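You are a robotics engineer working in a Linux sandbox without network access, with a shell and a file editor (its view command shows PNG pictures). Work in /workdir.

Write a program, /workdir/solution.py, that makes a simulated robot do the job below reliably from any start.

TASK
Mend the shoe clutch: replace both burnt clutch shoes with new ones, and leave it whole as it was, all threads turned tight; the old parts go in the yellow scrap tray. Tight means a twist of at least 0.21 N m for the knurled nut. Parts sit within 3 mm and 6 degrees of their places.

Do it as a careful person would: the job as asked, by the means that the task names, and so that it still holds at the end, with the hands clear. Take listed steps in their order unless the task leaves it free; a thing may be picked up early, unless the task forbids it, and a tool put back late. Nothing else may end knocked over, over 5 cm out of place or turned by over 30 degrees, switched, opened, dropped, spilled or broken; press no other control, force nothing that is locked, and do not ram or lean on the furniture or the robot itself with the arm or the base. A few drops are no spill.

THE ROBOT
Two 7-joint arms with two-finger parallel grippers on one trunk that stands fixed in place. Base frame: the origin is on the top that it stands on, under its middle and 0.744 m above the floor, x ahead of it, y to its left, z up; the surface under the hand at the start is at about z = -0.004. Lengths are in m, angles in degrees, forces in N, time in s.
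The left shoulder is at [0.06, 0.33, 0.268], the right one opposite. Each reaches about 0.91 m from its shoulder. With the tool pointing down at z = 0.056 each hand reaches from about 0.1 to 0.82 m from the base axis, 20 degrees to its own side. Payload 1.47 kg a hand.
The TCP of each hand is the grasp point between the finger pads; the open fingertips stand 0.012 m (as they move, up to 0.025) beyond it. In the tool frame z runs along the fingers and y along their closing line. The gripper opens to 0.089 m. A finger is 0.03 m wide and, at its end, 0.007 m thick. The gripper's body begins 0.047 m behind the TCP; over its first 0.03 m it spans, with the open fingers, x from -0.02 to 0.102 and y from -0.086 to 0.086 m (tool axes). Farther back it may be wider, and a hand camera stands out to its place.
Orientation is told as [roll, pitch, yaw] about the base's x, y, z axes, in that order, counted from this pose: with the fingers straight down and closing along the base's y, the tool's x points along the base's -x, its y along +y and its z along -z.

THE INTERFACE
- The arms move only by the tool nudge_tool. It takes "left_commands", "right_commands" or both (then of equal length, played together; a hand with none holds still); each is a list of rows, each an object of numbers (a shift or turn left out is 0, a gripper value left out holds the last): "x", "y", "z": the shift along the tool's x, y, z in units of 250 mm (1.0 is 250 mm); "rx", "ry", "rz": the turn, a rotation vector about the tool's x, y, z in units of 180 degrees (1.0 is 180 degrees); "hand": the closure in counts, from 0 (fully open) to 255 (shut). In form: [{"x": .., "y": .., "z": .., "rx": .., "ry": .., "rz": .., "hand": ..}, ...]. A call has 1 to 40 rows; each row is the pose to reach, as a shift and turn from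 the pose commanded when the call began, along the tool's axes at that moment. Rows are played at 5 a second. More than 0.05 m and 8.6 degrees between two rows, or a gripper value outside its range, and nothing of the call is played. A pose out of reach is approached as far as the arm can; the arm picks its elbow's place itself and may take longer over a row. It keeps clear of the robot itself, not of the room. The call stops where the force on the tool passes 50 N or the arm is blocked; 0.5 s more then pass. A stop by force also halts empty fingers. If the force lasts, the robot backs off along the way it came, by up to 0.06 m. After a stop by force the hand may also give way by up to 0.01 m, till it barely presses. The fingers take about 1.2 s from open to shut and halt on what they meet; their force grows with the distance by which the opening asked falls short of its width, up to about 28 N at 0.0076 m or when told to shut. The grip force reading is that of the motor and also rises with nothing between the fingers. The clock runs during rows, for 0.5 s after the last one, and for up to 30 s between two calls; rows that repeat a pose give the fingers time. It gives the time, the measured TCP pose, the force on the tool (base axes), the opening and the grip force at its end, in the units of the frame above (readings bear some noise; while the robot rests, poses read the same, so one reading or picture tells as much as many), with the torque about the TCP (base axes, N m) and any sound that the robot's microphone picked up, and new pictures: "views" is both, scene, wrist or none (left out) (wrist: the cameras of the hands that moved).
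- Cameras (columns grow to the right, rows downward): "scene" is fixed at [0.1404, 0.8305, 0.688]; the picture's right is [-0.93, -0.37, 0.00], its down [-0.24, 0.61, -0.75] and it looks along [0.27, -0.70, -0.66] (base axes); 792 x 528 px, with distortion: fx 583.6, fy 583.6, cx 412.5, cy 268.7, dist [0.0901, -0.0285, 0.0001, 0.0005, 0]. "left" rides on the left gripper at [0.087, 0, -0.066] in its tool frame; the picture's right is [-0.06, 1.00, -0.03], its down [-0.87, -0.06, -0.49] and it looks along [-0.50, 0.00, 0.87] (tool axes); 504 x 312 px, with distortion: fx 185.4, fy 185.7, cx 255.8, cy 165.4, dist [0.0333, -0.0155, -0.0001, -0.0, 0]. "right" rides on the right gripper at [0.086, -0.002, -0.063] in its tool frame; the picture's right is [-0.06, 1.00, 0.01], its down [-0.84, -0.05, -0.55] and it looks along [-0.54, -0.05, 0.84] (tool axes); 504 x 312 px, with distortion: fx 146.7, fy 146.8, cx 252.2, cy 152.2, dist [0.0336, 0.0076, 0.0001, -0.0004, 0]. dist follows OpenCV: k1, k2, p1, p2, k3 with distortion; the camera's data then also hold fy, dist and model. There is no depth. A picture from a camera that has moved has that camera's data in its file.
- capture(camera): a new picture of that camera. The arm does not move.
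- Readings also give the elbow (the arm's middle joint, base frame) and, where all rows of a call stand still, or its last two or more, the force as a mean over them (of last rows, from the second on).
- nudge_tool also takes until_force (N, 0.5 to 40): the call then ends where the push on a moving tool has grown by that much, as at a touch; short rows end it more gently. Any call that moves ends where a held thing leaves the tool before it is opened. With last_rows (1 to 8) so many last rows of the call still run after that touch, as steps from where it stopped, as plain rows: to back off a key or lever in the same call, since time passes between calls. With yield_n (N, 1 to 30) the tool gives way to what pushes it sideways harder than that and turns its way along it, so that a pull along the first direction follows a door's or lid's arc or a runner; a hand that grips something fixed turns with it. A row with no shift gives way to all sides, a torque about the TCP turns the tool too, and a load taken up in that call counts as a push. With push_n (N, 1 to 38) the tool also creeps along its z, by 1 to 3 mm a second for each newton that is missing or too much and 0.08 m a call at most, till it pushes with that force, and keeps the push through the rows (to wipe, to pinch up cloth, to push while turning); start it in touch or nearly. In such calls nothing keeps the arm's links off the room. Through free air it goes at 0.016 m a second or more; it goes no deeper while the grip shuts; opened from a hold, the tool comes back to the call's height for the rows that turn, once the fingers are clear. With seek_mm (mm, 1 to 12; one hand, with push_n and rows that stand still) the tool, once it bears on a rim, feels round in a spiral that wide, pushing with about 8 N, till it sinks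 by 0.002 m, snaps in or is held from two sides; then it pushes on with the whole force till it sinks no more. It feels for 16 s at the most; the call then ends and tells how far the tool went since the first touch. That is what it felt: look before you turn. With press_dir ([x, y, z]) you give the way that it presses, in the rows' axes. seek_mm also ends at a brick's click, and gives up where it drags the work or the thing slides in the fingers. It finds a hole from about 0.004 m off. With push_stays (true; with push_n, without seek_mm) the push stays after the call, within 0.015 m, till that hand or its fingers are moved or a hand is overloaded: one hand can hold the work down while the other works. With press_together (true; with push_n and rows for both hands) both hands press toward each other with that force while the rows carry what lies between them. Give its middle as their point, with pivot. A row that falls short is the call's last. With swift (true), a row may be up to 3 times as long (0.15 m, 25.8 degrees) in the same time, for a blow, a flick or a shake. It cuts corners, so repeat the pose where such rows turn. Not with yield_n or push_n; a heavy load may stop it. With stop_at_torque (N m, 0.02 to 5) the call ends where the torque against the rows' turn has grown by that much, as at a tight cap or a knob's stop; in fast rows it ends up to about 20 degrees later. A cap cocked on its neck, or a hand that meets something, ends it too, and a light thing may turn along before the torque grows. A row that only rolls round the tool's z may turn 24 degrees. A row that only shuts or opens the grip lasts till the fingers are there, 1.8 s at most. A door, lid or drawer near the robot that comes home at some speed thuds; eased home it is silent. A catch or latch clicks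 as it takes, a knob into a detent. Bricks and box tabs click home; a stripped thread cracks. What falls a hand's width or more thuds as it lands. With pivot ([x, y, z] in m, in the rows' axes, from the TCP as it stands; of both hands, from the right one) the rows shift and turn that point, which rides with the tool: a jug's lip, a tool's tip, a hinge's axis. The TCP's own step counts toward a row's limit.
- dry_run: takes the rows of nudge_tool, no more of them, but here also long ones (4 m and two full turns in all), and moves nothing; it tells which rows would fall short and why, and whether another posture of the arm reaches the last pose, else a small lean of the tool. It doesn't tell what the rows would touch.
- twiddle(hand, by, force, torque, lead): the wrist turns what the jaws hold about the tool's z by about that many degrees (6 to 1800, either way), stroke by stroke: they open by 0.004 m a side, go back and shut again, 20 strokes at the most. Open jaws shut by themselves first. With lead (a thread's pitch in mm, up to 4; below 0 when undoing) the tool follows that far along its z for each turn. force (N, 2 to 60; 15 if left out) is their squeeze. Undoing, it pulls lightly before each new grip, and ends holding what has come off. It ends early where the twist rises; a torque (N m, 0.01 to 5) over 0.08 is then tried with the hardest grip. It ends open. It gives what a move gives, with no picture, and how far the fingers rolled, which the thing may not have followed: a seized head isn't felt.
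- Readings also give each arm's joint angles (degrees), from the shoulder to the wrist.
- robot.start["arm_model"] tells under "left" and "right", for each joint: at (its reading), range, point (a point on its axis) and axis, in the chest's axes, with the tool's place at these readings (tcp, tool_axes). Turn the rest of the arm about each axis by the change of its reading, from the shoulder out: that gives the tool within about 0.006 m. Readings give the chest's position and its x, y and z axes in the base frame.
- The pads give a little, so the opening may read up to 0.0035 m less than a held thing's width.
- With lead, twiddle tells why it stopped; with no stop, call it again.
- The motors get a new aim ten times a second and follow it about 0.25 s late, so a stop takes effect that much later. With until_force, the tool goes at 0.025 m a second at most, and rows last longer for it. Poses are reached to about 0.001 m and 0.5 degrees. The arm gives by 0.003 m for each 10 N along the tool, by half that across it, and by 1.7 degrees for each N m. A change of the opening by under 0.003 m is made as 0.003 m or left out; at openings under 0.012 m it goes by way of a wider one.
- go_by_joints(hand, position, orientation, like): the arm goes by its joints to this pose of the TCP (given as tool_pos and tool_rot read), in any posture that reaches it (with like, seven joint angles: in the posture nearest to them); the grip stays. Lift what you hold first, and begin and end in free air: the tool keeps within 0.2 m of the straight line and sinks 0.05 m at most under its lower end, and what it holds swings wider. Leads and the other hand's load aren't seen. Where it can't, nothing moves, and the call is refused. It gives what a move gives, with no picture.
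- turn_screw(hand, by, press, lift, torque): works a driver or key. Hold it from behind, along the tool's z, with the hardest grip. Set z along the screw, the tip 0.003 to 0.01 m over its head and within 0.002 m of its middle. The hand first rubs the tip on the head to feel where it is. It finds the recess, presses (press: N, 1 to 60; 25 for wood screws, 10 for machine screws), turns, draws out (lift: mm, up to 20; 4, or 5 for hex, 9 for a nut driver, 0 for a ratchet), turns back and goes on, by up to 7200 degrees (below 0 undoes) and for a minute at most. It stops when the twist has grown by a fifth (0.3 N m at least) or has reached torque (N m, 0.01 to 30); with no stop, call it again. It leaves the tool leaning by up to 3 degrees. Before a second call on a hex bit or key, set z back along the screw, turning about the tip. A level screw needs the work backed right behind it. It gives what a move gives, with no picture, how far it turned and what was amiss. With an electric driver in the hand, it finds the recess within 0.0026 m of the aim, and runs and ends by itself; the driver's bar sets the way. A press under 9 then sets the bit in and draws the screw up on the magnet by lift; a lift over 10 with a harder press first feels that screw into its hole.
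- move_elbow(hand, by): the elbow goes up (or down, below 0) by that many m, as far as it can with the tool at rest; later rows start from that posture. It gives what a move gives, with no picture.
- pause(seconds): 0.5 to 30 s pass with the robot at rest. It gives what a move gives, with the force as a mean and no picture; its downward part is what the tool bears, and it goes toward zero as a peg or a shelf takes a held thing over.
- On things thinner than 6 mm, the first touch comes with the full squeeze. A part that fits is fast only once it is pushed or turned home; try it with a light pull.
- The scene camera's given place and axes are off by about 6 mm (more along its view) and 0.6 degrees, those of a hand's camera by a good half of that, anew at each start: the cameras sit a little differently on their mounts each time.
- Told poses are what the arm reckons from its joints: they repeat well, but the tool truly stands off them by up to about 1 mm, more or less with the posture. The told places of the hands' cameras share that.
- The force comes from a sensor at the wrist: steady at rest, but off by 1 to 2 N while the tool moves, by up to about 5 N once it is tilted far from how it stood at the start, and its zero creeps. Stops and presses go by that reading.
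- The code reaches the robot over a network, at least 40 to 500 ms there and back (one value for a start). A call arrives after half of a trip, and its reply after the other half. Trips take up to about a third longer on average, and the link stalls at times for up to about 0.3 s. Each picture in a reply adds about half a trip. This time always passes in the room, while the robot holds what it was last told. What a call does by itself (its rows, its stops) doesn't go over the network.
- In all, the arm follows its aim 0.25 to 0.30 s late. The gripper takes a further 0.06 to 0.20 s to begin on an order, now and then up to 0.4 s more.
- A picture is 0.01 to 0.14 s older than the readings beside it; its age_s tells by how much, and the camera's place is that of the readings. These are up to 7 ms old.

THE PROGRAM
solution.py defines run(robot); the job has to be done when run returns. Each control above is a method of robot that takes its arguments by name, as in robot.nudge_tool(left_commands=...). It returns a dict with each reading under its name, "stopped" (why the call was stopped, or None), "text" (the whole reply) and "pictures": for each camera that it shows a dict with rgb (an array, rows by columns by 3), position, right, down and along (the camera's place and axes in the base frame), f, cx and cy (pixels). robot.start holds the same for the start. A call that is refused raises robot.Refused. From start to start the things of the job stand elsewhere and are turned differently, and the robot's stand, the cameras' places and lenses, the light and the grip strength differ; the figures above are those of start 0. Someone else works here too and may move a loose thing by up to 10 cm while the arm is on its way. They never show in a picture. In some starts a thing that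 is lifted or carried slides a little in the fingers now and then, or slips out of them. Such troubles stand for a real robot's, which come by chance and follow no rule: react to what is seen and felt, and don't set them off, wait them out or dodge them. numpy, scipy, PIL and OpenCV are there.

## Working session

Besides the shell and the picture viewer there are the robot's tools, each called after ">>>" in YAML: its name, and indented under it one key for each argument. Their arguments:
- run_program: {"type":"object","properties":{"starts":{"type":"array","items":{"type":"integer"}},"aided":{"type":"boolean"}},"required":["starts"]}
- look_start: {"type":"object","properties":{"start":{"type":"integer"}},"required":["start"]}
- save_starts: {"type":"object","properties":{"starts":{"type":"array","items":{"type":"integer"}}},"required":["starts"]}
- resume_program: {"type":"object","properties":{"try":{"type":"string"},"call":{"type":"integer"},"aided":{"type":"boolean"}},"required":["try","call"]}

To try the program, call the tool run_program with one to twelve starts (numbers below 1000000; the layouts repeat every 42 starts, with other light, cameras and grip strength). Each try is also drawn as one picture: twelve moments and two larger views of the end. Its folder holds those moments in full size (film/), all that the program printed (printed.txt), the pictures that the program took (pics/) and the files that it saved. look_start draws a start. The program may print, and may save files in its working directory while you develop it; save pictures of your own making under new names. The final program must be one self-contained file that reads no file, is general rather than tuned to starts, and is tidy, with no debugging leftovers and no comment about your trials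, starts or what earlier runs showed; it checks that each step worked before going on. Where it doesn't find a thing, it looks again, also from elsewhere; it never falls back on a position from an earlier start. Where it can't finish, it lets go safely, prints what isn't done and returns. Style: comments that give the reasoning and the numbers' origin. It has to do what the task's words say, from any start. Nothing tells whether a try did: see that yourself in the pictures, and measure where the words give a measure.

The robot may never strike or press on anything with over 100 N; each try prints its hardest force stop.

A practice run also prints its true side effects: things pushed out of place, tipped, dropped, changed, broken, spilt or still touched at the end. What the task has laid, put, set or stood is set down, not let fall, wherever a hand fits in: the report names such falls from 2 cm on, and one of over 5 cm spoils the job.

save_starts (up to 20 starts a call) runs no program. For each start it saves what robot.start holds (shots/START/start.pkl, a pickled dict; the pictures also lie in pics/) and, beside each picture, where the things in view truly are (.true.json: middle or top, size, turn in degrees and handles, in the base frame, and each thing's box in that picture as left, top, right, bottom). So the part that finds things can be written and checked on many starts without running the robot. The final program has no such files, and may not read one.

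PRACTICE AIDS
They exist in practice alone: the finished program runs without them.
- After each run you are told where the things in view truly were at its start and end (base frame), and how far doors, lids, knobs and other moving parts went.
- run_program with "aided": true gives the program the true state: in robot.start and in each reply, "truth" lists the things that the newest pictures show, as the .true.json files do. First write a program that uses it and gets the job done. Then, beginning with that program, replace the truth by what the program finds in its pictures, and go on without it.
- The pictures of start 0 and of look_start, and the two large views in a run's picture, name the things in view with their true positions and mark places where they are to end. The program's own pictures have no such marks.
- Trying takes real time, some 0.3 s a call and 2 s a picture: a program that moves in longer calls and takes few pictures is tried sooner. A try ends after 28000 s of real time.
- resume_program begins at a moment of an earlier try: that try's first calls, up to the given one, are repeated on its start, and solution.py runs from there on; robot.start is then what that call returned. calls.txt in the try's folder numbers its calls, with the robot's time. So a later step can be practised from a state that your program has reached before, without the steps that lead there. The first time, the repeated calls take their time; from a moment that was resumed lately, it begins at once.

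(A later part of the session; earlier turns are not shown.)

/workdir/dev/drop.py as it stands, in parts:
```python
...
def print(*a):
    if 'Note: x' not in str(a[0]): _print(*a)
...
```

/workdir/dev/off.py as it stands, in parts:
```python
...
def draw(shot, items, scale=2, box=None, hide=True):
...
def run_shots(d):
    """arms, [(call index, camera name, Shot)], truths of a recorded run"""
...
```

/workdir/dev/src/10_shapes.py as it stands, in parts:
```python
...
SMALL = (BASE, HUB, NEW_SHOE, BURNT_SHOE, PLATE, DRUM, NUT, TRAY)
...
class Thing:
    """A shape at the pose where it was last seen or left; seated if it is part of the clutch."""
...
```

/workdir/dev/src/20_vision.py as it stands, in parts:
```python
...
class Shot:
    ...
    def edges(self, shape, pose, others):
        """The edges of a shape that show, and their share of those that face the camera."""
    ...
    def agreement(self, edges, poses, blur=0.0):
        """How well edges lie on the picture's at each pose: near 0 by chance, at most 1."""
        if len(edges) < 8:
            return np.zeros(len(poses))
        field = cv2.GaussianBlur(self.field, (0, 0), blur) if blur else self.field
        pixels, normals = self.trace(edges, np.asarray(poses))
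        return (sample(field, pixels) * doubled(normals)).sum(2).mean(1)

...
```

```bash
cd /workdir && cat dev/src/60_job.py; cat dev/drop.py; cat dev/rec.py; cat dev/build.sh
```

```text
# ---------------------------------------------------------------------------------- job

TIGHT = 0.21  # N m, as asked
CLOSE = 150   # the height from which the clutch is looked at closely


class Repair(Handler):
    """The steps of the job."""

    def __init__(self, robot):
        super().__init__(robot)
        self.plate = self.hub = None
        self.burnt = []
        self.seats = {}  # where each part that was taken off belongs, in the frame of the base

    def seat_of(self, thing):
        return self.base.pose @ self.seats[thing]

    def note_seat(self, thing):
        self.seats[thing] = inv(self.base.pose) @ thing.pose

    def prepare(self):
        """Find everything, and make sure of the reach before anything is taken apart."""
        self.survey()
        shoe = self.spares[0]
        if not self.holds(shoe, self.tray_slots(shoe), self.ways(GRIPS[NEW_SHOE])):
            raise Trouble("the tray is out of reach")
        turner = self.plan_strokes(self.nut.pose, -1)[0].arm
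        for arm in (self.other(turner), turner):
            self.shots += self.look_round(self.base.pose, CLOSE, [arm])
        self.measure_clutch()
        self.note_seat(self.nut)

    # The nut

    def plan_strokes(self, pose, way):
        """The hold from which the nut can be turned farthest that way, and that stroke.

        A stroke only rolls the last joint, so the arm stays put and the hand sweeps round.
        """
        plans, last = [], both_ways(150, 5)
        for arm in self.arms:
            for hold in self.holds(self.nut, [pose], [(arm, grip) for grip in GRIPS[NUT]])[:2]:
                rolls = (last - hold.postures[-1][6]) * arm.signs[6]
                tools = np.array([hold.grip.tool @ frame(yaw=roll) for roll in rolls])
                room = self.room(arm, hold.grip.opening, without=self.stack())
                free = np.min([room.around_hand(at @ tools)
                               for at in (pose, self.over(pose, hold.grip))], axis=(0, 2))
                for i, j in itertools.permutations(range(len(last)), 2):
                    stroke, air = way * (rolls[j] - rolls[i]), free[min(i, j):max(i, j) + 1].min()
                    if 30 < stroke < 176 and air > 3:
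                        cost = hold.cost - stroke + 0.1 * abs(last[i] + last[j]) + 4 * max(12 - air, 0)
                        plans.append((cost, arm, hold.grip._replace(tool=tools[i]), way * stroke))
        for _, arm, grip, stroke in sorted(plans, key=lambda plan: plan[0]):
            hold = self.hold(arm, grip, self.nut, pose)
            if hold:
                return hold, stroke
        raise Trouble("no hand has room to turn the nut")

    def grip_nut(self, way):
        for _ in range(3):
            hold, stroke = self.plan_strokes(self.nut.pose, way)
            if self.reach(hold, self.nut):
                return hold, stroke
        raise Trouble("the nut cannot be gripped")

    def regrip_nut(self, hold, turned, free_force):
        """Let go, roll back to the stroke's start, and grip the nut at its new height."""
        arm = hold.arm
        over_seat = self.nut.pose[2, 3] - self.seat_of(self.nut)[2, 3]
        self.nut.pose = raised(self.nut.pose, -min(PITCH * turned / 360, over_seat))
        arm.jaws(hold.grip.opening)
        arm.roll(-turned, (self.nut.pose @ hold.grip.tool - arm.aim)[2, 3])
        if not self.shut(hold):
            raise Trouble("the jaws have missed the nut")
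        arm.give_way(free_force)

    def undo_nut(self):
        """Turn the nut back under a light pull, which lets off when the thread does."""
        hold, stroke = self.grip_nut(-1)
        arm, free_force = hold.arm, hold.arm.force
        for _ in range(int(12 * 360 / -stroke)):  # the nut is only 10 pitches high
            arm.roll(stroke, 2 - PITCH * stroke / 360)  # 2 mm make a pull of 6 N
            if free_force[2] - arm.force[2] < 2.5 and not arm.feel(raised(arm.aim, 6), TOUCH):
                break
            self.regrip_nut(hold, stroke, free_force)
        else:
            raise Trouble("the nut does not come off")
        if not self.deliver(hold, self.nut, lambda: self.free_spots(self.nut)):
            self.move(self.nut, lambda: self.free_spots(self.nut))

    def run_nut_down(self, hold, stroke, free_force):
        """Turn the nut on under a light push till it stops; tells whether that is on its seat."""
        arm, left = hold.arm, THREAD / PITCH * 360
        for _ in range(int(2 * left / stroke)):
            before = heading(arm.tool)
            arm.roll(stroke, -1 - PITCH * stroke / 360, step=22 if left > stroke + 270 else 6,
                     stop_at_torque=0.1)
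            stopped, turned = arm.stopped, wrap(before - heading(arm.tool) - 90) + 90
            left -= turned
            self.regrip_nut(hold, turned, free_force)
            if stopped:
                return left < 540  # where the thread catches varies by up to a turn
        raise Trouble("the nut does not catch its thread")

    def do_up_nut(self):
        def thread_start():
            return [self.seat_of(self.nut) @ frame(z=THREAD, yaw=yaw) for yaw in range(0, 360, 30)]

        for _ in range(3):
            self.move(self.nut, thread_start)
            hold, stroke = self.grip_nut(1)
            arm, free_force, free_twist = hold.arm, hold.arm.force, hold.arm.twist
            if self.run_nut_down(hold, stroke, free_force):
                break
            self.let_go(hold)  # it has jammed on the way, so it is taken off and started anew
            self.undo_nut()
        else:
            raise Trouble("the nut jams on its thread")
        # The pads slip at 0.1 to 0.4 N m, by how they meet the knurl, so go on to a good bite.
        twist = 0
        for _ in range(20):
            arm.roll(3, 0)
            twist = max(twist, arm.twist - free_twist)
            if twist > 1.6 * TIGHT:
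                break
        self.let_go(hold)
        if twist < TIGHT + 0.03:  # twice the reading's noise
            raise Trouble(f"the nut took only {twist:.2f} N m")
        print(f"The nut took {twist:.2f} N m.")

    # The stack

    def park(self, thing):
        self.note_seat(thing)
        self.move(thing, lambda: self.free_spots(thing))

    def put_back(self, thing):
        self.move(thing, lambda: [self.seat_of(thing)])

    def find_plate(self):
        """The plate's three holes also tell how the hub's pins stand."""
        shots = self.look_round(self.base.pose, CLOSE)
        self.realign(shots)
        pose = sweep(shots, PLATE, raised(self.base.pose, PLATE_SEAT), self.things, [0], [0],
                     range(0, 120, 2))
        score, pose = rank(shots, PLATE, [pose], self.things)[0]
        if score < SURE:
            raise Trouble("the side plate is not to be seen")
        self.hub = self.add("hub", HUB, frame(*self.base.pose[:3, 3], heading(pose)), seated=True)
        self.plate = self.add("side plate", PLATE, raised(self.hub.pose, PLATE_SEAT), seated=True)

    def find_burnt_shoes(self):
        """The burnt shoes are the two that look much darker than the third."""
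        shots = self.look_round(self.base.pose, CLOSE)
        poses = [self.hub.pose @ frame(*polar(SHOE_MIDDLE, slot, HUB_TOP), slot) for slot in SLOTS]
        top = np.vstack([arc(radius, 20, -25, 18, (-SHOE_MIDDLE, 0, 0)) for radius in (34, 42)])

        def brightness(pose):
            colours = [shot.colour(apply(pose, top[:, :3]), self.things) for shot in shots]
            return np.mean([colour for colour in colours if colour is not None])

        poses.sort(key=brightness)
        if not brightness(poses[2]) - brightness(poses[1]) > 0.2:
            raise Trouble("there is no telling which shoes are burnt")
        self.burnt = [self.add("burnt shoe", BURNT_SHOE, pose, seated=True) for pose in poses[:2]]
        self.add("good shoe", NEW_SHOE, poses[2], seated=True)
        self.realign(shots)
        for shoe in self.burnt:
            self.note_seat(shoe)

    def tray_slots(self, shoe):
        """Two shoes lie side by side along the tray, where the open fingers clear its rim.

        Close to a shoulder the hand has to lean, so there a shoe is set down on its edge.
        """
        slots = [self.tray.pose @ frame(0, y, TRAY_FLOOR + ON_EDGE * abs(lean), yaw, lean)
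                 for y in (24, -24) for yaw in (90, -90) for lean in (0, 8, -8)]
        return [slot for slot in slots if all(
            other is shoe or other.distance(apply(slot, shoe.shape.edges[:, :3])).min() > 2
            for other in self.burnt)]

    def scrap_burnt_shoes(self):
        for shoe in self.burnt:
            self.move(shoe, functools.partial(self.tray_slots, shoe))

    def fit_new_shoes(self):
        def empty_seats():
            seats = [self.seat_of(old) for old in self.burnt]
            return [seat for seat in seats
                    if all(apart(seat, other.pose) > 20 for other in self.spares if other is not shoe)]

        for shoe in self.spares:
            self.move(shoe, empty_seats)

    def clear_hands(self):
        """Set down on the spot whatever is still held, and draw the hands up from the work."""
        for arm in self.arms:
            if arm.held:
                drop, arm.held = arm.held.pose[2, 3] - self.level + 4, None
                arm.feel(raised(arm.aim, -drop), TOUCH, slow=10)
            arm.jaws(arm.gap + 10)
            arm.rise(self.level + 180, 2 * TOUCH)

    def steps(self):
        return [("find the parts", self.prepare),
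                ("undo the nut", self.undo_nut),
                ("take off the drum", lambda: self.park(self.drum)),
                ("find the side plate", self.find_plate),
                ("take off the side plate", lambda: self.park(self.plate)),
                ("find the burnt shoes", self.find_burnt_shoes),
                ("lay the burnt shoes in the tray", self.scrap_burnt_shoes),
                ("fit the new shoes", self.fit_new_shoes),
                ("put back the side plate", lambda: self.put_back(self.plate)),
                ("put back the drum", lambda: self.put_back(self.drum)),
                ("tighten the nut", self.do_up_nut)]


def run(robot):
    repair = Repair(robot)
    steps = repair.steps()
    try:
        while steps:
            steps[0][1]()
            del steps[0]
        print("The clutch is mended.")
    except (Trouble, robot.Refused) as trouble:
        print(f"Stopped: {trouble}. Not done: {', '.join(name for name, _ in steps)}.")
    repair.clear_hands()
# ---- practice only: drop parts on purpose, to try the recovery ----
import pickle as _pk
_SH = {v: k for k, v in list(globals().items()) if isinstance(v, Shape)}
class _Drops: rng = None; left = {}; count = 0; shots = []
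_bring = Handler.bring
def _dropping(s, hold, targets):
    arm, thing = hold.arm, hold.arm.held
    if _Drops.rng is None:
        _Drops.rng = np.random.default_rng(int(1e4 * abs(s.robot.start['left_tool_pos'][0] * 7 + s.robot.start['right_tool_pos'][1])) + SALT); _Drops.early = _Drops.rng.random() < EARLY
    rng = _Drops.rng; shoe = thing.shape in SHOES
    due = shoe or _Drops.early or any(x.seated for x in s.spares)
    if due and any(g is hold.grip for g in GRIPS[thing.shape]) and _Drops.left.setdefault(thing, COUNTS[thing.name]) > 0:
        for _ in range(12):
            r = rng.choice([rng.uniform(0, 8), rng.uniform(8, 70), rng.uniform(70, 150)], p=[.2, .2, .6]) if thing.shape in (DRUM, PLATE) else rng.uniform(25, 130)
            p = s.base.pose @ frame(*polar(r, rng.uniform(0, 360), 112 + 12 * shoe), rng.uniform(0, 360), shoe * rng.uniform(-35, 35), shoe * rng.uniform(-10, 10))
            c = s.room(arm, 88, (thing.shape, arm.in_hand)).choose([(0, [p @ inv(arm.in_hand)])], arm.joints)
            if c and c.cost < 150 and s.travel(arm, c.postures):
                _Drops.left[thing] -= 1; arm.held = None; arm.jaws(hold.grip.opening); note('DROPPED', thing.name, r)
                raise Slip('x')
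    return _bring(s, hold, targets)
Handler.bring = _dropping
_likeliest = Bench.likeliest
def _lk(s, shots, *a):
    _Drops.shots.append((shots, a[1:])); return _likeliest(s, shots, *a)
Bench.likeliest = _lk
_find = Bench.find_again
def _fa(s, thing):
    _Drops.shots = mine = []; t0 = _time.process_time()
    known = [(t.name, _SH.get(t.shape), t.pose, t.seated, t is thing) for t in s.things if t.shape in _SH]
    ok = _find(s, thing); cpu = _time.process_time() - t0
    first = mine[0][0][0]; extra = []
    for yaw in (90, -90):
        fake = type('S', (), dict(hand=Thing('h', None, first.hand.pose @ frame(yaw=yaw))))
        extra.append(s.look_at(mine[0][1][0], 200, unlike=fake))
    truth = list(REC.truth); s.robot.capture(camera='scene'); truth += REC.truth
    def slim(x): return dict(x.data), x.arm.camera_error, [(p.name, p.pose, (p.shape.centres, p.shape.radii) if isinstance(p.shape, Balls) else None) for p in x.robot_parts], x.arm.gap
    _pk.dump(dict(known=known, level=s.level, rounds=[([slim(x) for x in sh], a) for sh, a in mine], extra=[slim(x) for x in extra if x], truth=truth, found=thing.pose, ok=ok), open('drop_%02d.pkl' % _Drops.count, 'wb'))
    note('FOUND', _Drops.count, thing.name, ok, len(mine), 'z %.0f tilt %.0f cpu %.0f' % (thing.pose[2, 3] - s.level, tilt(thing.pose), cpu), *_truth_of(thing, truth)); _Drops.count += 1
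    return ok
Bench.find_again = _fa
_print = print
def print(*a):
    if 'Note: x' not in str(a[0]): _print(*a)
SALT, EARLY = 0, 0.3
COUNTS = {'nut': 2, 'drum': 2, 'side plate': 2, 'burnt shoe': 2, 'new shoe': 3}


# ---- practice only: record every call for replay ----
import pickle as _pickle, time as _time, traceback as _tb
_NOTES = []
def note(*a):
    _NOTES.append('[%d] t=%s ' % (len(REC.log) - 1, REC.now) + ' '.join(np.array2string(x, precision=2, suppress_small=True, max_line_width=200) if isinstance(x, np.ndarray) else '%.2f' % x if isinstance(x, float) else str(x) for x in a))
class _Rec:
    def __init__(s, robot):
        s._r = robot; s.start = robot.start; s.Refused = robot.Refused; s.truth = {}; s.now = 0
        s.log = [('start', {}, s._slim(robot.start))]
    def _slim(s, r):
        r = dict(r); s.now = r.get('time_s', s.now)
        r['pictures'] = {k: {a: b for a, b in p.items() if a != 'rgb'} for k, p in (r.get('pictures') or {}).items()}
        if r.get('truth'): s.truth = r['truth']
        return r
    def __getattr__(s, name):
        f = getattr(s._r, name)
        def call(**kw):
            try: r = f(**kw)
            except s.Refused as e:
                s.log.append((name, kw, str(e))); note('REFUSED', name, e); raise
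            s.log.append((name, kw, s._slim(r)))
            odd = [l for l in r['text'].split('\n') if not l.startswith(('left_', 'right_', 'chest', 'time_s', 'taken', 'pictures')) and 'joints allow' not in l and 'by as much as was asked' not in l]
            if odd and name not in ('dry_run', 'capture'): note(name, ' | '.join(odd)[:260])
            return r
        return call
_run = run
def run(robot):
    global REC
    REC = _Rec(robot); t = _time.process_time()
    try: _run(REC)
    except Exception: note(_tb.format_exc()); print(_tb.format_exc()[-400:])
    finally:
        note('cpu %.0f s' % (_time.process_time() - t))
        _pickle.dump(REC.log, open('log.pkl', 'wb')); open('notes.txt', 'w').write('\n'.join(_NOTES) + '\n')
def _spy(cls, name, tell):
    f = getattr(cls, name)
    def g(self, *a, **k):
        pre = tell(self, None, None, *a, **k); r = f(self, *a, **k); tell(self, pre, [r], *a, **k); return r
    setattr(cls, name, g)
def _t_realign(s, pre, r, shots):
    if r is None: return s.base.pose
    note('realign', shots[0].arm.side, (s.base.pose - pre)[:3, 3], heading(s.base.pose) - heading(pre), '->', s.base.pose[:3, 3])
def _t_inhand(s, pre, r, shot):
    a = shot.arm
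    if r is None: return a.in_hand
    note('in hand', a.held.name, difference(np.eye(4), a.in_hand @ inv(pre)), 'ev', float(evidence([shot], a.held.shape, a.held.pose, s.besides(a.held))), 'gap', a.gap, *_truth_of(a.held))
def _t_track(s, pre, r, shots, thing, *a, **k):
    if r is None: return thing.pose
    note('track', thing.name, r[0], difference(pre, thing.pose)[[0, 1, 2, 5]], 'ev', float(evidence(shots, thing.shape, thing.pose, s.besides(thing))), *_truth_of(thing))
def _t_play(s, pre, r, rows, gap=None, **k):
    if r is not None: note('  play', s.side, len(rows), np.asarray(rows[-1], float), gap, k, '-> z', s.tool[2, 3], 'gap', s.gap, 'F', s.force, 'T', float(s.twist), 'j7', s.joints[6], 'STOP' if s.stopped else '')
def _t_lower(s, pre, r, arm, target, *a, **k):
    if r is not None: note('lower', arm.held.name, r[0], difference(target, arm.held.pose), *_truth_of(arm.held))
def _t_reach(s, pre, r, hold, thing):
    note('REACH' if r is None else 'reached %s' % r[0], thing.name, hold.arm.side, 'cost', float(hold.cost), thing.pose[:3, 3])
def _t_bring(s, pre, r, hold, targets):
    if r is not None: note('BROUGHT', r[0].pose[:3, 3], heading(r[0].pose), 'tilt', tilt(r[0].pose)) if r[0] is not None else note('NOT brought')
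for _c, _n, _t in ((Bench, 'realign', _t_realign), (Handler, 'measure_in_hand', _t_inhand), (Bench, 'track', _t_track), (Arm, 'play', _t_play), (Handler, 'lower', _t_lower), (Handler, 'reach', _t_reach), (Handler, 'bring', _t_bring)): _spy(_c, _n, _t)
def _truth_of(thing, truth=None):
    best = None; e = thing.shape.edges[:, :3]; mid = apply(thing.pose, np.array([[0, 0, e[:, 2].max() / 2]]))[0]; foot = apply(thing.pose, e)[:, 2].min() if tilt(thing.pose) > 3 else thing.pose[2, 3]
    for t in truth or REC.truth or []:
        if 'centre' in t and thing.name.split()[-1] in t['name'] and ('burnt' in t['name']) == ('burnt' in thing.name):
            c = np.array(t['centre']) * 1000; d = norm(c - mid)
            if best is None or d < best[0]: best = d, np.r_[c[:2] - mid[:2], t['foot_top_z'][0] * 1000 - foot], wrap(t['yaw'] - heading(thing.pose), min(thing.shape.period, 30)), t['tilt']
    return best and ('| true-est', best[1], 'yaw %.1f tilt %.0f' % best[2:]) or ()
#!/bin/bash
# usage: dev/build.sh [extra files...]   (no extras: the final program)
cd /workdir
python3 - "$@" <<'P'
import sys, glob
parts = sorted(glob.glob('dev/src/*.py')) + sys.argv[1:]
text = '\n\n\n'.join(open(p).read().strip('\n') for p in parts) + '\n'
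open('solution.py', 'w').write(text)
compile(text, 'solution.py', 'exec')
print(len(text.split('\n')), 'lines')
P
```

```bash
cd /workdir && grep -v "  play" runs/026_start34/notes.txt | tail -45 | cut -c1-220; cat dev/t.py
```

```text
[146] t=320.5 track new shoe False [ 0. -0.  0. -0.] ev 0.21 | true-est [0.04 0.06 0.95] yaw 0.4 tilt 0
[153] t=333.0 Traceback (most recent call last):
  File "solution.py", line 2014, in run
    try: _run(REC)
         ~~~~^^^^^
  File "solution.py", line 1930, in run
    steps[0][1]()
    ~~~~~~~~~~~^^
  File "solution.py", line 1914, in <lambda>
    ("take off the drum", lambda: self.park(self.drum)),
                                  ~~~~~~~~~^^^^^^^^^^^
  File "solution.py", line 1842, in park
    self.move(thing, lambda: self.free_spots(thing))
    ~~~~~~~~~^^^^^^^^^^^^^^^^^^^^^^^^^^^^^^^^^^^^^^^
  File "solution.py", line 1523, in move
    if self.reach(pick, thing) and self.deliver(pick, thing, goal) and goal is targets:
       ~~~~~~~~~~^^^^^^^^^^^^^
  File "solution.py", line 2022, in g
    pre = tell(self, None, None, *a, **k); r = f(self, *a, **k); tell(self, pre, [r], *a, **k); return r
                                               ~^^^^^^^^^^^^^^^
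  File "solution.py", line 1565, in reach
    if self.take_stock(shot, thing) or not alike(hold.pose, thing.pose, 6, 8):
       ~~~~~~~~~~~~~~~^^^^^^^^^^^^^
  File "solution.py", line 1148, in take_stock
    self.find_again(thing)
    ~~~~~~~~~~~~~~~^^^^^^^
  File "solution.py", line 1967, in _fa
    ok = _find(s, thing); cpu = _time.process_time() - t0
  File "solution.py", line 1156, in find_again
    score, pose = self.likeliest(shots, thing, thing.pose, reach, cell)
                  ~~~~~~~~~~~~~~^^^^^^^^^^^^^^^^^^^^^^^^^^^^^^^^^^^^^^^
  File "solution.py", line 1961, in _lk
    _Drops.shots.append((shots, a[1:])); return _likeliest(s, shots, *a)
                                                ~~~~~~~~~~^^^^^^^^^^^^^^
  File "solution.py", line 1182, in likeliest
    search(shots, shape, frame(x, y, self.level) @ lie, others, reach, cell, 4)]
    ~~~~~~^^^^^^^^^^^^^^^^^^^^^^^^^^^^^^^^^^^^^^^^^^^^^^^^^^^^^^^^^^^^^^^^^^^^^
  File "solution.py", line 627, in search
    np.add.at(pattern, (cells[:, 1], cells[:, 0]),
    ~~~~~~~~~^^^^^^^^^^^^^^^^^^^^^^^^^^^^^^^^^^^^^
              doubled(edges[:, 3:] @ turn(2, yaw + 90).T))
              ^^^^^^^^^^^^^^^^^^^^^^^^^^^^^^^^^^^^^^^^^^^^
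IndexError: index 55 is out of bounds for axis 1 with size 55

[153] t=333.0 cpu 38 s
"""whole job on the kinematic stand-in"""
from kinsim import *
import time, traceback
S_=lambda arm: type('S',(),dict(hand=arm.hand(), arm=arm))
class Sim(Repair):
    def look(s, arm): return S_(arm)
    def track(s,*a,**k): return True
    def take_stock(s,*a,**k): return False
    def realign(s,*a): pass
    def measure_in_hand(s,*a): pass
    def measure_clutch(s): pass
    def survey(s): pass
    def undo_nut(s):
        h,st=s.grip_nut(-1); s.o+='N%d '%st; s.undone=2300; s.lift(h,s.nut); s.put(h,lambda: s.free_spots(s.nut))
    def do_up_nut(s):
        s.move(s.nut,lambda:[s.seat_of(s.nut)@frame(z=8,yaw=y) for y in range(0,360,30)]); h,st=s.grip_nut(1); s.o+='N%d '%st
    def find_plate(s):
        s.look_round(s.base.pose,CLOSE); s.hub=s.add('hub',HUB,s.base.pose@frame(yaw=30),seated=True); s.plate=s.add('side plate',PLATE,raised(s.hub.pose,PLATE_SEAT),seated=True)
    def find_burnt_shoes(s):
        s.look_round(s.base.pose,CLOSE); P=[s.hub.pose @ frame(*polar(SHOE_MIDDLE, slot, HUB_TOP), slot) for slot in SLOTS]
        s.burnt=[s.add('burnt shoe',BURNT_SHOE,p,seated=True) for p in P[:2]]; s.add('good',NEW_SHOE,P[2],seated=True); [s.note_seat(x) for x in s.burnt]
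    def reach(s,h,t):
        s.robot.width=h.grip.width; s.o+='%s%s%.0f'%(t.name[0],h.arm.side[0].upper(),h.cost); return super().reach(h,t)
    def lower(s,arm,target,*a):
        s.o+='>%s '%('C' if s.at_clutch(target) else 'T' if apart(target,s.tray.pose)<40 else 'p'); arm.glide(target@inv(arm.in_hand)); return True
    def check_work(s): pass
def names(R): return ['own','level']+[t.name for t in R.things]+['A.own','A.level']+['A.'+t.name for t in R.things if t.shape not in SMALL]
def tight(R,q,lim=14): return {n:round(float(v)) for n,v in zip(names(R),R.around(np.atleast_2d(q)).min(0)) if v<lim}
def topview(b,out='s1.png',c=None,half=400):
    c=b.base.pose[:2,3] if c is None else c; k=400/half
    g=np.stack(np.meshgrid(np.linspace(half,-half,400)+c[0],np.linspace(half,-half,400)+c[1],indexing='ij'),-1); im=np.full((400,400,3),255,np.uint8)
    for z,col in ((250,(235,235,200)),(120,(200,200,200)),(2,(120,160,120)),(16,(60,60,200)),(40,(0,0,0))):
        P=np.concatenate([g,np.full((400,400,1),z+b.level)],-1).reshape(-1,3)
        for t in b.things+[MAST]+[a.column for a in b.arms]: im[(t.distance(P)<1).reshape(400,400)]=col
    im=cv2.resize(im,None,fx=2,fy=2,interpolation=0)
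    for a,col in zip(b.arms,((255,0,0),(0,140,255))):
        B=a.limbs(a.joints).shape
        for p,r in zip(B.centres,B.radii): cv2.circle(im,(int(400-(p[1]-c[1])*k),int(400-(p[0]-c[0])*k)),int(r*k),col,1)
    cv2.imwrite(out,im)
def job(n,cls=Sim):
    t=time.time(); k,b,rest = setup(n,cls); b.o=''
    b.add('wall', WALL, b.base.pose); [b.list_asides(a) for a in b.arms]; rest()
    try:
        for name,f in b.steps(): f()
    except Trouble as e: b.o+=' !!'+name+': '+str(e)
    print(n,b.o,'| %d calls %.0f deg %.0fs'%(k.calls,k.deg,time.time()-t),flush=True); return b
def why(b,thing,grips,pose=None,lim=1,top=12):
    out=[]; pose=thing.pose if pose is None else pose
    for arm in b.arms:
        for gi,g in enumerate(grips):
            R=b.room(arm,g.opening,None,[thing]); tools=np.array([b.over(pose,g)@g.tool,pose@g.tool]); h=R.around_hand(tools).min(0); N=names(R)
            J=np.stack([arm.postures(t,np.arange(-170,171,2.)) for t in tools],1); ok=np.isfinite(arm.strain(J).max(1))
            if ok.any():
                a=R.around_arm(J[ok].reshape(-1,7)).reshape(ok.sum(),2,-1).min(1); i=a.min(1).argmax(); h=np.r_[h,a[i]]; q=J[ok][i,1].round()
            out.append((h.min() if ok.any() else h.min()-100,arm.side[0],gi,{n:round(float(v)) for n,v in zip(N,h) if v<lim},q if ok.any() else 'no posture'))
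    for o in sorted(out,key=lambda o:-o[0])[:top]: print(*o[1:])
def quick(n):
    k,b,rest = setup(n,Sim); b.o=''; b.add('wall', WALL, b.base.pose); [b.list_asides(a) for a in b.arms]; rest()
    b.things.remove(b.drum); b.things.remove(b.nut); b.look_round=lambda *a: []; b.find_plate(); b.things.remove(b.plate); b.find_burnt_shoes(); del b.look_round; return b
if __name__=='__main__':
    for n in [int(a) for a in sys.argv[1:]]: job(n)
```

```bash
cd /workdir && grep -h "track" runs/026_*/notes.txt | awk '{for(i=1;i<=NF;i++) if($i=="ev") print $(i+1), $0}' | sort -n | head -40 | cut -c1-200; cat dev/off.py; cat dev/kinsim.py; ls runs/026_start34 runs/026_start34/pics | head -80
```

```text
-0.18 [112] t=256.2 track nut False [ 0.  0.  0. -0.] ev -0.18 | true-est [ 7.38 27.68  0.54] yaw 0.0 tilt 0
-0.00 [133] t=296.6 track nut False [0. 0. 0. 0.] ev -0.00 | true-est [ 0.56 -1.05 -0.74] yaw 0.0 tilt 0
0.00 [107] t=257.2 track new shoe False [ 0. -0.  0. -0.] ev 0.00 | true-est [-0.37  0.42  0.76] yaw 0.1 tilt 0
0.00 [107] t=257.2 track new shoe False [-0.  0. -0. -0.] ev 0.00 | true-est [ 0.62 -0.27  0.6 ] yaw -0.2 tilt 0
0.00 [109] t=259.3 track new shoe False [ 0. -0.  0. -0.] ev 0.00 | true-est [-0.37  0.42  0.76] yaw 0.1 tilt 0
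0.00 [109] t=259.3 track new shoe False [-0.  0. -0. -0.] ev 0.00 | true-est [ 0.62 -0.27  0.6 ] yaw -0.2 tilt 0
0.00 [114] t=258.8 track nut False [0. 0. 0. 0.] ev 0.00 | true-est [ 0.56 -1.05 -0.74] yaw 0.0 tilt 0
0.00 [114] t=258.8 track tray False [ 0.  0.  0. -0.] ev 0.00 | true-est [ 0.46 -0.21 -1.3 ] yaw -0.0 tilt 0
0.00 [117] t=261.0 track new shoe False [-0.  0.  0. -0.] ev 0.00 | true-est [0.21 0.65 0.56] yaw -0.6 tilt 0
0.00 [118] t=282.3 track new shoe False [ 0. -0. -0.  0.] ev 0.00 | true-est [0.13 1.29 1.54] yaw -0.1 tilt 0
0.00 [119] t=277.6 track new shoe False [-0. -0.  0. -0.] ev 0.00 | true-est [ 0.03 -0.58  0.62] yaw -0.2 tilt 0
0.00 [123] t=287.3 track new shoe False [ 0. -0.  0. -0.] ev 0.00 | true-est [-0.37  0.42  0.76] yaw 0.1 tilt 0
0.00 [123] t=287.3 track new shoe False [-0.  0. -0. -0.] ev 0.00 | true-est [ 0.62 -0.27  0.6 ] yaw -0.2 tilt 0
0.00 [124] t=273.9 track new shoe False [-0.  0.  0. -0.] ev 0.00 | true-est [0.21 0.65 0.56] yaw -0.6 tilt 0
0.00 [125] t=282.0 track new shoe False [ 0.  0.  0. -0.] ev 0.00 | true-est [-0.76  2.03  0.95] yaw -1.2 tilt 0
0.00 [128] t=312.8 track new shoe False [-0.  0.  0.  0.] ev 0.00 | true-est [ 0.05 -0.46  0.97] yaw -1.2 tilt 0
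0.00 [128] t=312.8 track nut False [0. 0. 0. 0.] ev 0.00 | true-est [0.2  0.46 0.34] yaw 0.0 tilt 0
0.00 [133] t=307.8 track nut False [0. 0. 0. 0.] ev 0.00 | true-est [-1.01 -0.61  0.04] yaw -0.0 tilt 0
0.00 [142] t=310.0 track new shoe False [-0.  0.  0. -0.] ev 0.00 | true-est [0.21 0.65 0.56] yaw -0.6 tilt 0
0.00 [144] t=329.0 track new shoe False [-0.  0.  0.  0.] ev 0.00 | true-est [ 1.05 -0.68  0.6 ] yaw -0.1 tilt 0
0.00 [153] t=355.7 track nut False [-0.  0.  0.  0.] ev 0.00 | true-est [-0.39 -1.14 -0.17] yaw 0.0 tilt 0
0.00 [155] t=355.5 track new shoe False [-0. -0.  0.  0.] ev 0.00 | true-est [-0.15  0.23  0.14] yaw -0.3 tilt 0
0.00 [155] t=358.0 track nut False [-0.  0.  0.  0.] ev 0.00 | true-est [-0.39 -1.14 -0.17] yaw 0.0 tilt 0
0.00 [157] t=360.0 track nut False [-0.  0.  0.  0.] ev 0.00 | true-est [-0.39 -1.14 -0.17] yaw 0.0 tilt 0
0.00 [161] t=367.9 track nut False [-0.  0.  0.  0.] ev 0.00 | true-est [-0.5  -0.66  0.04] yaw 0.0 tilt 0
0.00 [194] t=440.4 track drum False [0. 0. 0. 0.] ev 0.00 | true-est [-1.06 -0.13  0.06] yaw 0.1 tilt 0
0.00 [195] t=442.0 track nut False [ 0. -0.  0. -0.] ev 0.00 | true-est [-0.15 -0.25  0.04] yaw 0.0 tilt 0
0.00 [206] t=469.2 track nut False [ 0. -0.  0. -0.] ev 0.00 | true-est [-0.15 -0.25  0.04] yaw 0.0 tilt 0
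0.00 [237] t=544.0 track new shoe False [-0.  0.  0.  0.] ev 0.00 | true-est [ 0.03 -0.86 -0.47] yaw 0.1 tilt 0
0.00 [34] t=65.8 track new shoe False [ 0.  0.  0. -0.] ev 0.00 | true-est [0.3  0.05 0.73] yaw -0.9 tilt 0
0.00 [34] t=78.8 track new shoe False [ 0. -0.  0.  0.] ev 0.00 | true-est [ 0.86 -0.92 -0.47] yaw 0.1 tilt 0
0.00 [36] t=77.3 track new shoe False [0. 0. 0. 0.] ev 0.00 | true-est [-0.87  1.25  0.53] yaw -0.1 tilt 0
0.00 [36] t=84.3 track new shoe False [ 0.  0.  0. -0.] ev 0.00 | true-est [ 0.37 -0.72  0.6 ] yaw -0.4 tilt 0
0.00 [36] t=84.3 track new shoe False [-0. -0. -0.  0.] ev 0.00 | true-est [-0.71  0.11  0.76] yaw 0.3 tilt 0
0.00 [37] t=82.8 track new shoe False [-0. -0. -0. -0.] ev 0.00 | true-est [-0.1  -1.02  0.55] yaw -0.2 tilt 0
0.00 [92] t=216.4 track new shoe False [ 0.  0.  0. -0.] ev 0.00 | true-est [ 0.15 -0.33  0.14] yaw -0.1 tilt 0
0.00 [93] t=206.4 track new shoe False [ 0.  0.  0. -0.] ev 0.00 | true-est [0.3  0.05 0.73] yaw -0.9 tilt 0
0.00 [94] t=217.5 track new shoe False [ 0. -0.  0. -0.] ev 0.00 | true-est [ 0.64 -1.52 -1.06] yaw -0.2 tilt 0
0.00 [94] t=217.5 track new shoe False [-0.  0.  0. -0.] ev 0.00 | true-est [-0.1  -0.67 -0.52] yaw 0.0 tilt 0
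0.01 [132] t=314.5 track tray False [ 0. -0.  0. -0.] ev 0.01 | true-est [1.15 0.72 1.67] yaw -0.1 tilt 0
"""offline helpers: load the source parts, logs and pictures"""
import glob, json, pickle, os, sys, cv2, numpy as np
np.set_printoptions(precision=2, suppress=True, linewidth=170)
for _p in sorted(glob.glob('/workdir/dev/src/*.py')): exec(compile(open(_p).read(), _p, 'exec'))
def T(t): return frame(t['centre'][0]*1000, t['centre'][1]*1000, t['foot_top_z'][0]*1000, t['yaw'])
class Fake:
    class Refused(Exception): pass
    def __init__(s, start): s.start = start
def start_of(n): return pickle.load(open(f'/workdir/shots/{n}/start.pkl', 'rb'))
def truth_of(n):
    out = {}
    for f in glob.glob(f'/workdir/shots/{n}/pics/*.true.json'):
        j = json.load(open(f)); j = j if isinstance(j, list) else j.get('things', j)
        for t in j:
            if 'centre' in t: out[(t['name'], round(t['centre'][0], 2), round(t['centre'][1], 2))] = t
    return list(out.values())
def load_run(d):
    """log with the pictures put back"""
    L = pickle.load(open(f'{d}/log.pkl', 'rb'))
    files = {c: sorted(glob.glob(f'{d}/pics/*_{c}.png'), key=lambda f: int(os.path.basename(f).split('_')[0])) for c in ('left', 'right', 'scene')}
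    for name, kw, r in L:
        if isinstance(r, dict):
            for c, p in r['pictures'].items():
                f = files[c].pop(0); p['rgb'] = cv2.imread(f)[..., ::-1].copy(); p['file'] = f
    return L
def draw(shot, items, scale=2, box=None, hide=True):
    im = cv2.resize(np.ascontiguousarray(np.asarray(shot.data['rgb'])[..., ::-1]), None, fx=scale, fy=scale, interpolation=cv2.INTER_CUBIC)
    for shape, pose, col, *o in items:
        e = shot.edges(shape, pose, o[0] if o else [])[0] if hide else shape.edges
        for u, v in shot.project(apply(pose, e[:, :3])):
            if abs(u) < 3000 and abs(v) < 3000: cv2.circle(im, (int(((u+.5)*scale-.5)*16), int(((v+.5)*scale-.5)*16)), 12, col, -1, cv2.LINE_AA, 4)
    if box is not None:
        x0, y0, x1, y1 = [int(b*scale) for b in box]
        im = cv2.warpAffine(im, np.float32([[1, 0, -x0], [0, 1, -y0]]), (x1-x0, y1-y0))
    return im
def sheet(ims, cols, out='/workdir/dev/s1.png', labels=None):
    h = max(i.shape[0] for i in ims); w = max(i.shape[1] for i in ims); rows = -(-len(ims)//cols)
    S = np.zeros((rows*h, cols*w, 3), np.uint8)
    for k, i in enumerate(ims):
        S[k//cols*h:k//cols*h+i.shape[0], k % cols*w:k % cols*w+i.shape[1]] = i
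        if labels: cv2.putText(S, str(labels[k]), (k % cols*w+3, k//cols*h+14), 0, 0.5, (0, 255, 255), 1)
    cv2.imwrite(out, S)
def ray(shot, u, v):
    d = shot.data; K = np.array([[d['f'], 0, d['cx']], [0, d.get('fy', d['f']), d['cy']], [0, 0, 1.]])
    x, y = cv2.undistortPoints(np.array([[[u, v]]], float), K, np.array(d.get('dist', np.zeros(5)), float))[0, 0]
    return shot.camera[:3, 3], unit(shot.camera[:3, :3] @ [x, y, 1])
def ground(shot, u, v, z):
    o, r = ray(shot, u, v); return o + r*(z-o[2])/r[2]
def run_shots(d):
    """arms, [(call index, camera name, Shot)], truths of a recorded run"""
    L = load_run(d); F = Fake(L[0][2]); arms = {s: Arm(F, s) for s in ('left', 'right')}
    out, tr = [], {}
    for i, (n, kw, r) in enumerate(L):
        if not isinstance(r, dict): continue
        for a in arms.values():
            if a.side+'_tool_pos' in r: a.read(r)
        for c, p in r['pictures'].items():
            parts = [MAST] + [x for a in arms.values() for x in (a.column, a.limbs(a.joints, a.side != c), a.hand())]
            out.append((i, c, Shot(p, parts, arms.get(c))))
        for t in r.get('truth') or []:
            if 'centre' in t: tr[(t['name'], round(t['centre'][0], 2), round(t['centre'][1], 2))] = t
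    return arms, out, list(tr.values())
class Replay:
    """gives the recorded replies in turn, whatever is asked"""
    class Refused(Exception): pass
    class End(Exception): pass
    def __init__(s, d): s.L = load_run(d if d.startswith('/') else '/workdir/runs/'+d); s.start = s.L[0][2]; s.i = 0
    def truths(s):
        tr = {}
        for _, _, r in s.L:
            for t in (isinstance(r, dict) and r.get('truth') or []):
                if 'centre' in t: tr[(t['name'], round(t['centre'][0], 2), round(t['centre'][1], 2))] = t
        return list(tr.values())
    def __getattr__(s, name):
        def call(**kw):
            s.i += 1
            if s.i >= len(s.L) or s.L[s.i][0] != name: raise s.End(f'{s.i} {name}')
            if isinstance(s.L[s.i][2], str): raise s.Refused(s.L[s.i][2])
            return s.L[s.i][2]
        return call
"""a robot without physics or pictures, for checking the planning"""
from off import *
LAY = pickle.load(open('/workdir/dev/lay.pkl','rb'))
class Kin:
    class Refused(Exception): pass
    def __init__(s, n):
        s.start = start_of(n); s.r = {k: v for k, v in s.start.items() if k != 'pictures'}; s.calls = 0; s.deg = 0
        s.arms = {k: Arm(s, k) for k in ('left', 'right')}
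    def put(s, side, q):
        tool = s.arms[side].skeleton(q)[0]
        s.r[side+'_joint angles'] = q; s.r[side+'_tool_pos'] = tool[:3, 3]/1000
        s.r[side+'_tool_rot'] = Rotation.from_matrix((tool@DOWN)[:3, :3]).as_euler('xyz', degrees=True)
        s.arms[side].read(s.r); return dict(s.r)
    def go_by_joints(s, hand, position, orientation, like):
        s.calls += 1; s.deg += np.abs(np.array(like)-s.r[hand+'_joint angles']).max(); return s.put(hand, np.array(like))
    def nudge_tool(s, **kw):
        side = 'left' if 'left_commands' in kw else 'right'; c = kw[side+'_commands'][-1]; a = s.arms[side]
        h = kw[side+'_commands'][0].get('hand')
        if h is not None: s.r[side+'_finger_gap'] = max(.0889*(1-h/255), getattr(s,'width',0)/1000)
        six = np.array([c[k] for k in ('x','y','z','rx','ry','rz')])*[250,250,250,180,180,180]
        q = a.postures(a.tool@change(six), np.arange(-175,175,.5)); want = a.joints.copy(); want[6] += six[5]*a.signs[6]
        return s.put(side, q[np.nan_to_num(norm(q-want,axis=1),nan=1e9).argmin()])
def setup(n, cls=Bench):
    k = Kin(n); b = cls(k); base, rel = LAY[n]; b.level = base[2,3]
    for a in b.arms: a.glide(raised(a.tool, max(HIGH - a.tool[2, 3], 15))); a.aside = a.joints
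    b.base = b.add('base', BASE, base, seated=True); b.drum = b.add('drum', DRUM, raised(base, DRUM_SEAT), seated=True); b.nut = b.add('nut', NUT, raised(base, NUT_SEAT), seated=True)
    def rest():
        for nm, p, size in rel.values():
            if nm == 'leaflet': b.add(nm, LEAFLET, base@p)
            elif 'tray' in nm: b.tray = b.add('tray', TRAY, base@p)
            elif 'shoe' in nm: b.spares.append(b.add('new shoe', NEW_SHOE, base@p))
            else: b.add(nm, Shape([Solid(0, size[2]*1000+10, 10, half=(size[0]*500, size[1]*500))]), base@p)
        if n % 42 == 23: b.add('leaflet', LEAFLET, frame(390,102,b.level,-109))
    return k, b, rest
runs/026_start34:
calls.txt
drop_00.pkl
drop_01.pkl
film
film.png
log.pkl
notes.txt
pics
printed.txt
solution.py

runs/026_start34/pics:
000_left.json
000_left.png
000_right.json
000_right.png
000_scene.json
000_scene.png
002_left.json
002_left.png
004_right.json
004_right.png
005_scene.json
005_scene.png
008_right.json
008_right.png
011_right.json
011_right.png
015_right.json
015_right.png
019_left.json
019_left.png
024_right.json
024_right.png
027_left.json
027_left.png
032_right.json
032_right.png
036_right.json
036_right.png
040_left.json
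040_left.png
042_left.json
042_left.png
047_left.json
047_left.png
118_left.json
118_left.png
124_left.json
124_left.png
126_left.json
126_left.png
139_left.json
139_left.png
141_left.json
141_left.png
144_left.json
144_left.png
147_right.json
147_right.png
148_scene.json
148_scene.png
152_left.json
152_left.png
163_left.json
163_left.png
165_left.json
165_left.png
170_right.json
170_right.png
174_left.json
174_left.png
175_scene.json
175_scene.png
177_left.json
177_left.png
181_right.json
181_right.png
184_right.json
```

```bash
cd /workdir/dev && cat > a5.py <<'E'
from off import *
arms,S,tr=run_shots('/workdir/runs/026_start34')
D=pickle.load(open('/workdir/runs/026_start34/drop_01.pkl','rb'))
known=[Thing(n,globals()[s],p,se) for n,s,p,se,me in D['known']]
print([(t.name,t.pose[:3,3].round()) for t in known])
for (d,ce,parts,gap) in D['rounds'][0][0]+D['extra']:
    for a in arms.values():
        pass
i,c,sh=[x for x in S if x[0]==146][0]
for (d,ce,parts,gap) in D['rounds'][0][0]+D['extra']:
    if d['f']==sh.data['f']: sh.arm.camera_error=ce
items=[(t.shape,t.pose,(0,255,0),[o for o in known if o is not t]) for t in known if t.shape in SMALL]
for t in known:
    if t.shape in SMALL:
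        e,s=sh.edges(t.shape,t.pose,[o for o in known if o is not t]); print(t.name,len(e),s,sh.agreement(e,[t.pose]))
cv2.imwrite('s1.png',draw(sh,items,3))
E
python3 a5.py; grep -v "  play" ../runs/026_start34/notes.txt | grep -E "^\[14[0-9]" | cut -c1-200
```

```text
[('base', array([272., 176.,  -7.])), ('drum', array([264., 171.,  -7.])), ('nut', array([345., 300.,  -7.])), ('leaflet', array([515., 167.,  -5.])), ('wall', array([272., 175.,  -7.])), ('tray', array([221., 478.,  -7.])), ('new shoe', array([138., 158.,  -7.])), ('new shoe', array([246.,  50.,  -7.]))]
base 173 0.8317307692307693 [0.45]
drum 273 0.9381443298969072 [0.09]
nut 104 1.0 [0.71]
tray 0 0.0 [0.]
new shoe 206 1.0 [0.85]
new shoe 139 0.6780487804878049 [0.24]
[144] t=318.9 FOUND 1 drum True 1 z 36 tilt 1 cpu 6 | true-est [ 0.18 -0.03 -0.14] yaw 0.3 tilt 0
[144] t=318.9 REACH drum left cost 4.55 [272.04 176.05  29.14]
[146] t=320.5 track drum True [-0.25 -0.1  -0.   -0.1 ] ev 0.94 | true-est [ 0.08  0.21 -0.14] yaw 0.4 tilt 0
[146] t=320.5 track nut True [-0.33  0.75  0.   -0.  ] ev 0.72 | true-est [-1.26 -0.17  0.59] yaw 0.0 tilt 0
[146] t=320.5 track new shoe True [ 1.02 -0.59  0.   -0.33] ev 0.86 | true-est [-0.15  0.33  1.27] yaw -0.3 tilt 0
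[146] t=320.5 track new shoe False [ 0. -0.  0. -0.] ev 0.21 | true-est [0.04 0.06 0.95] yaw 0.4 tilt 0
```

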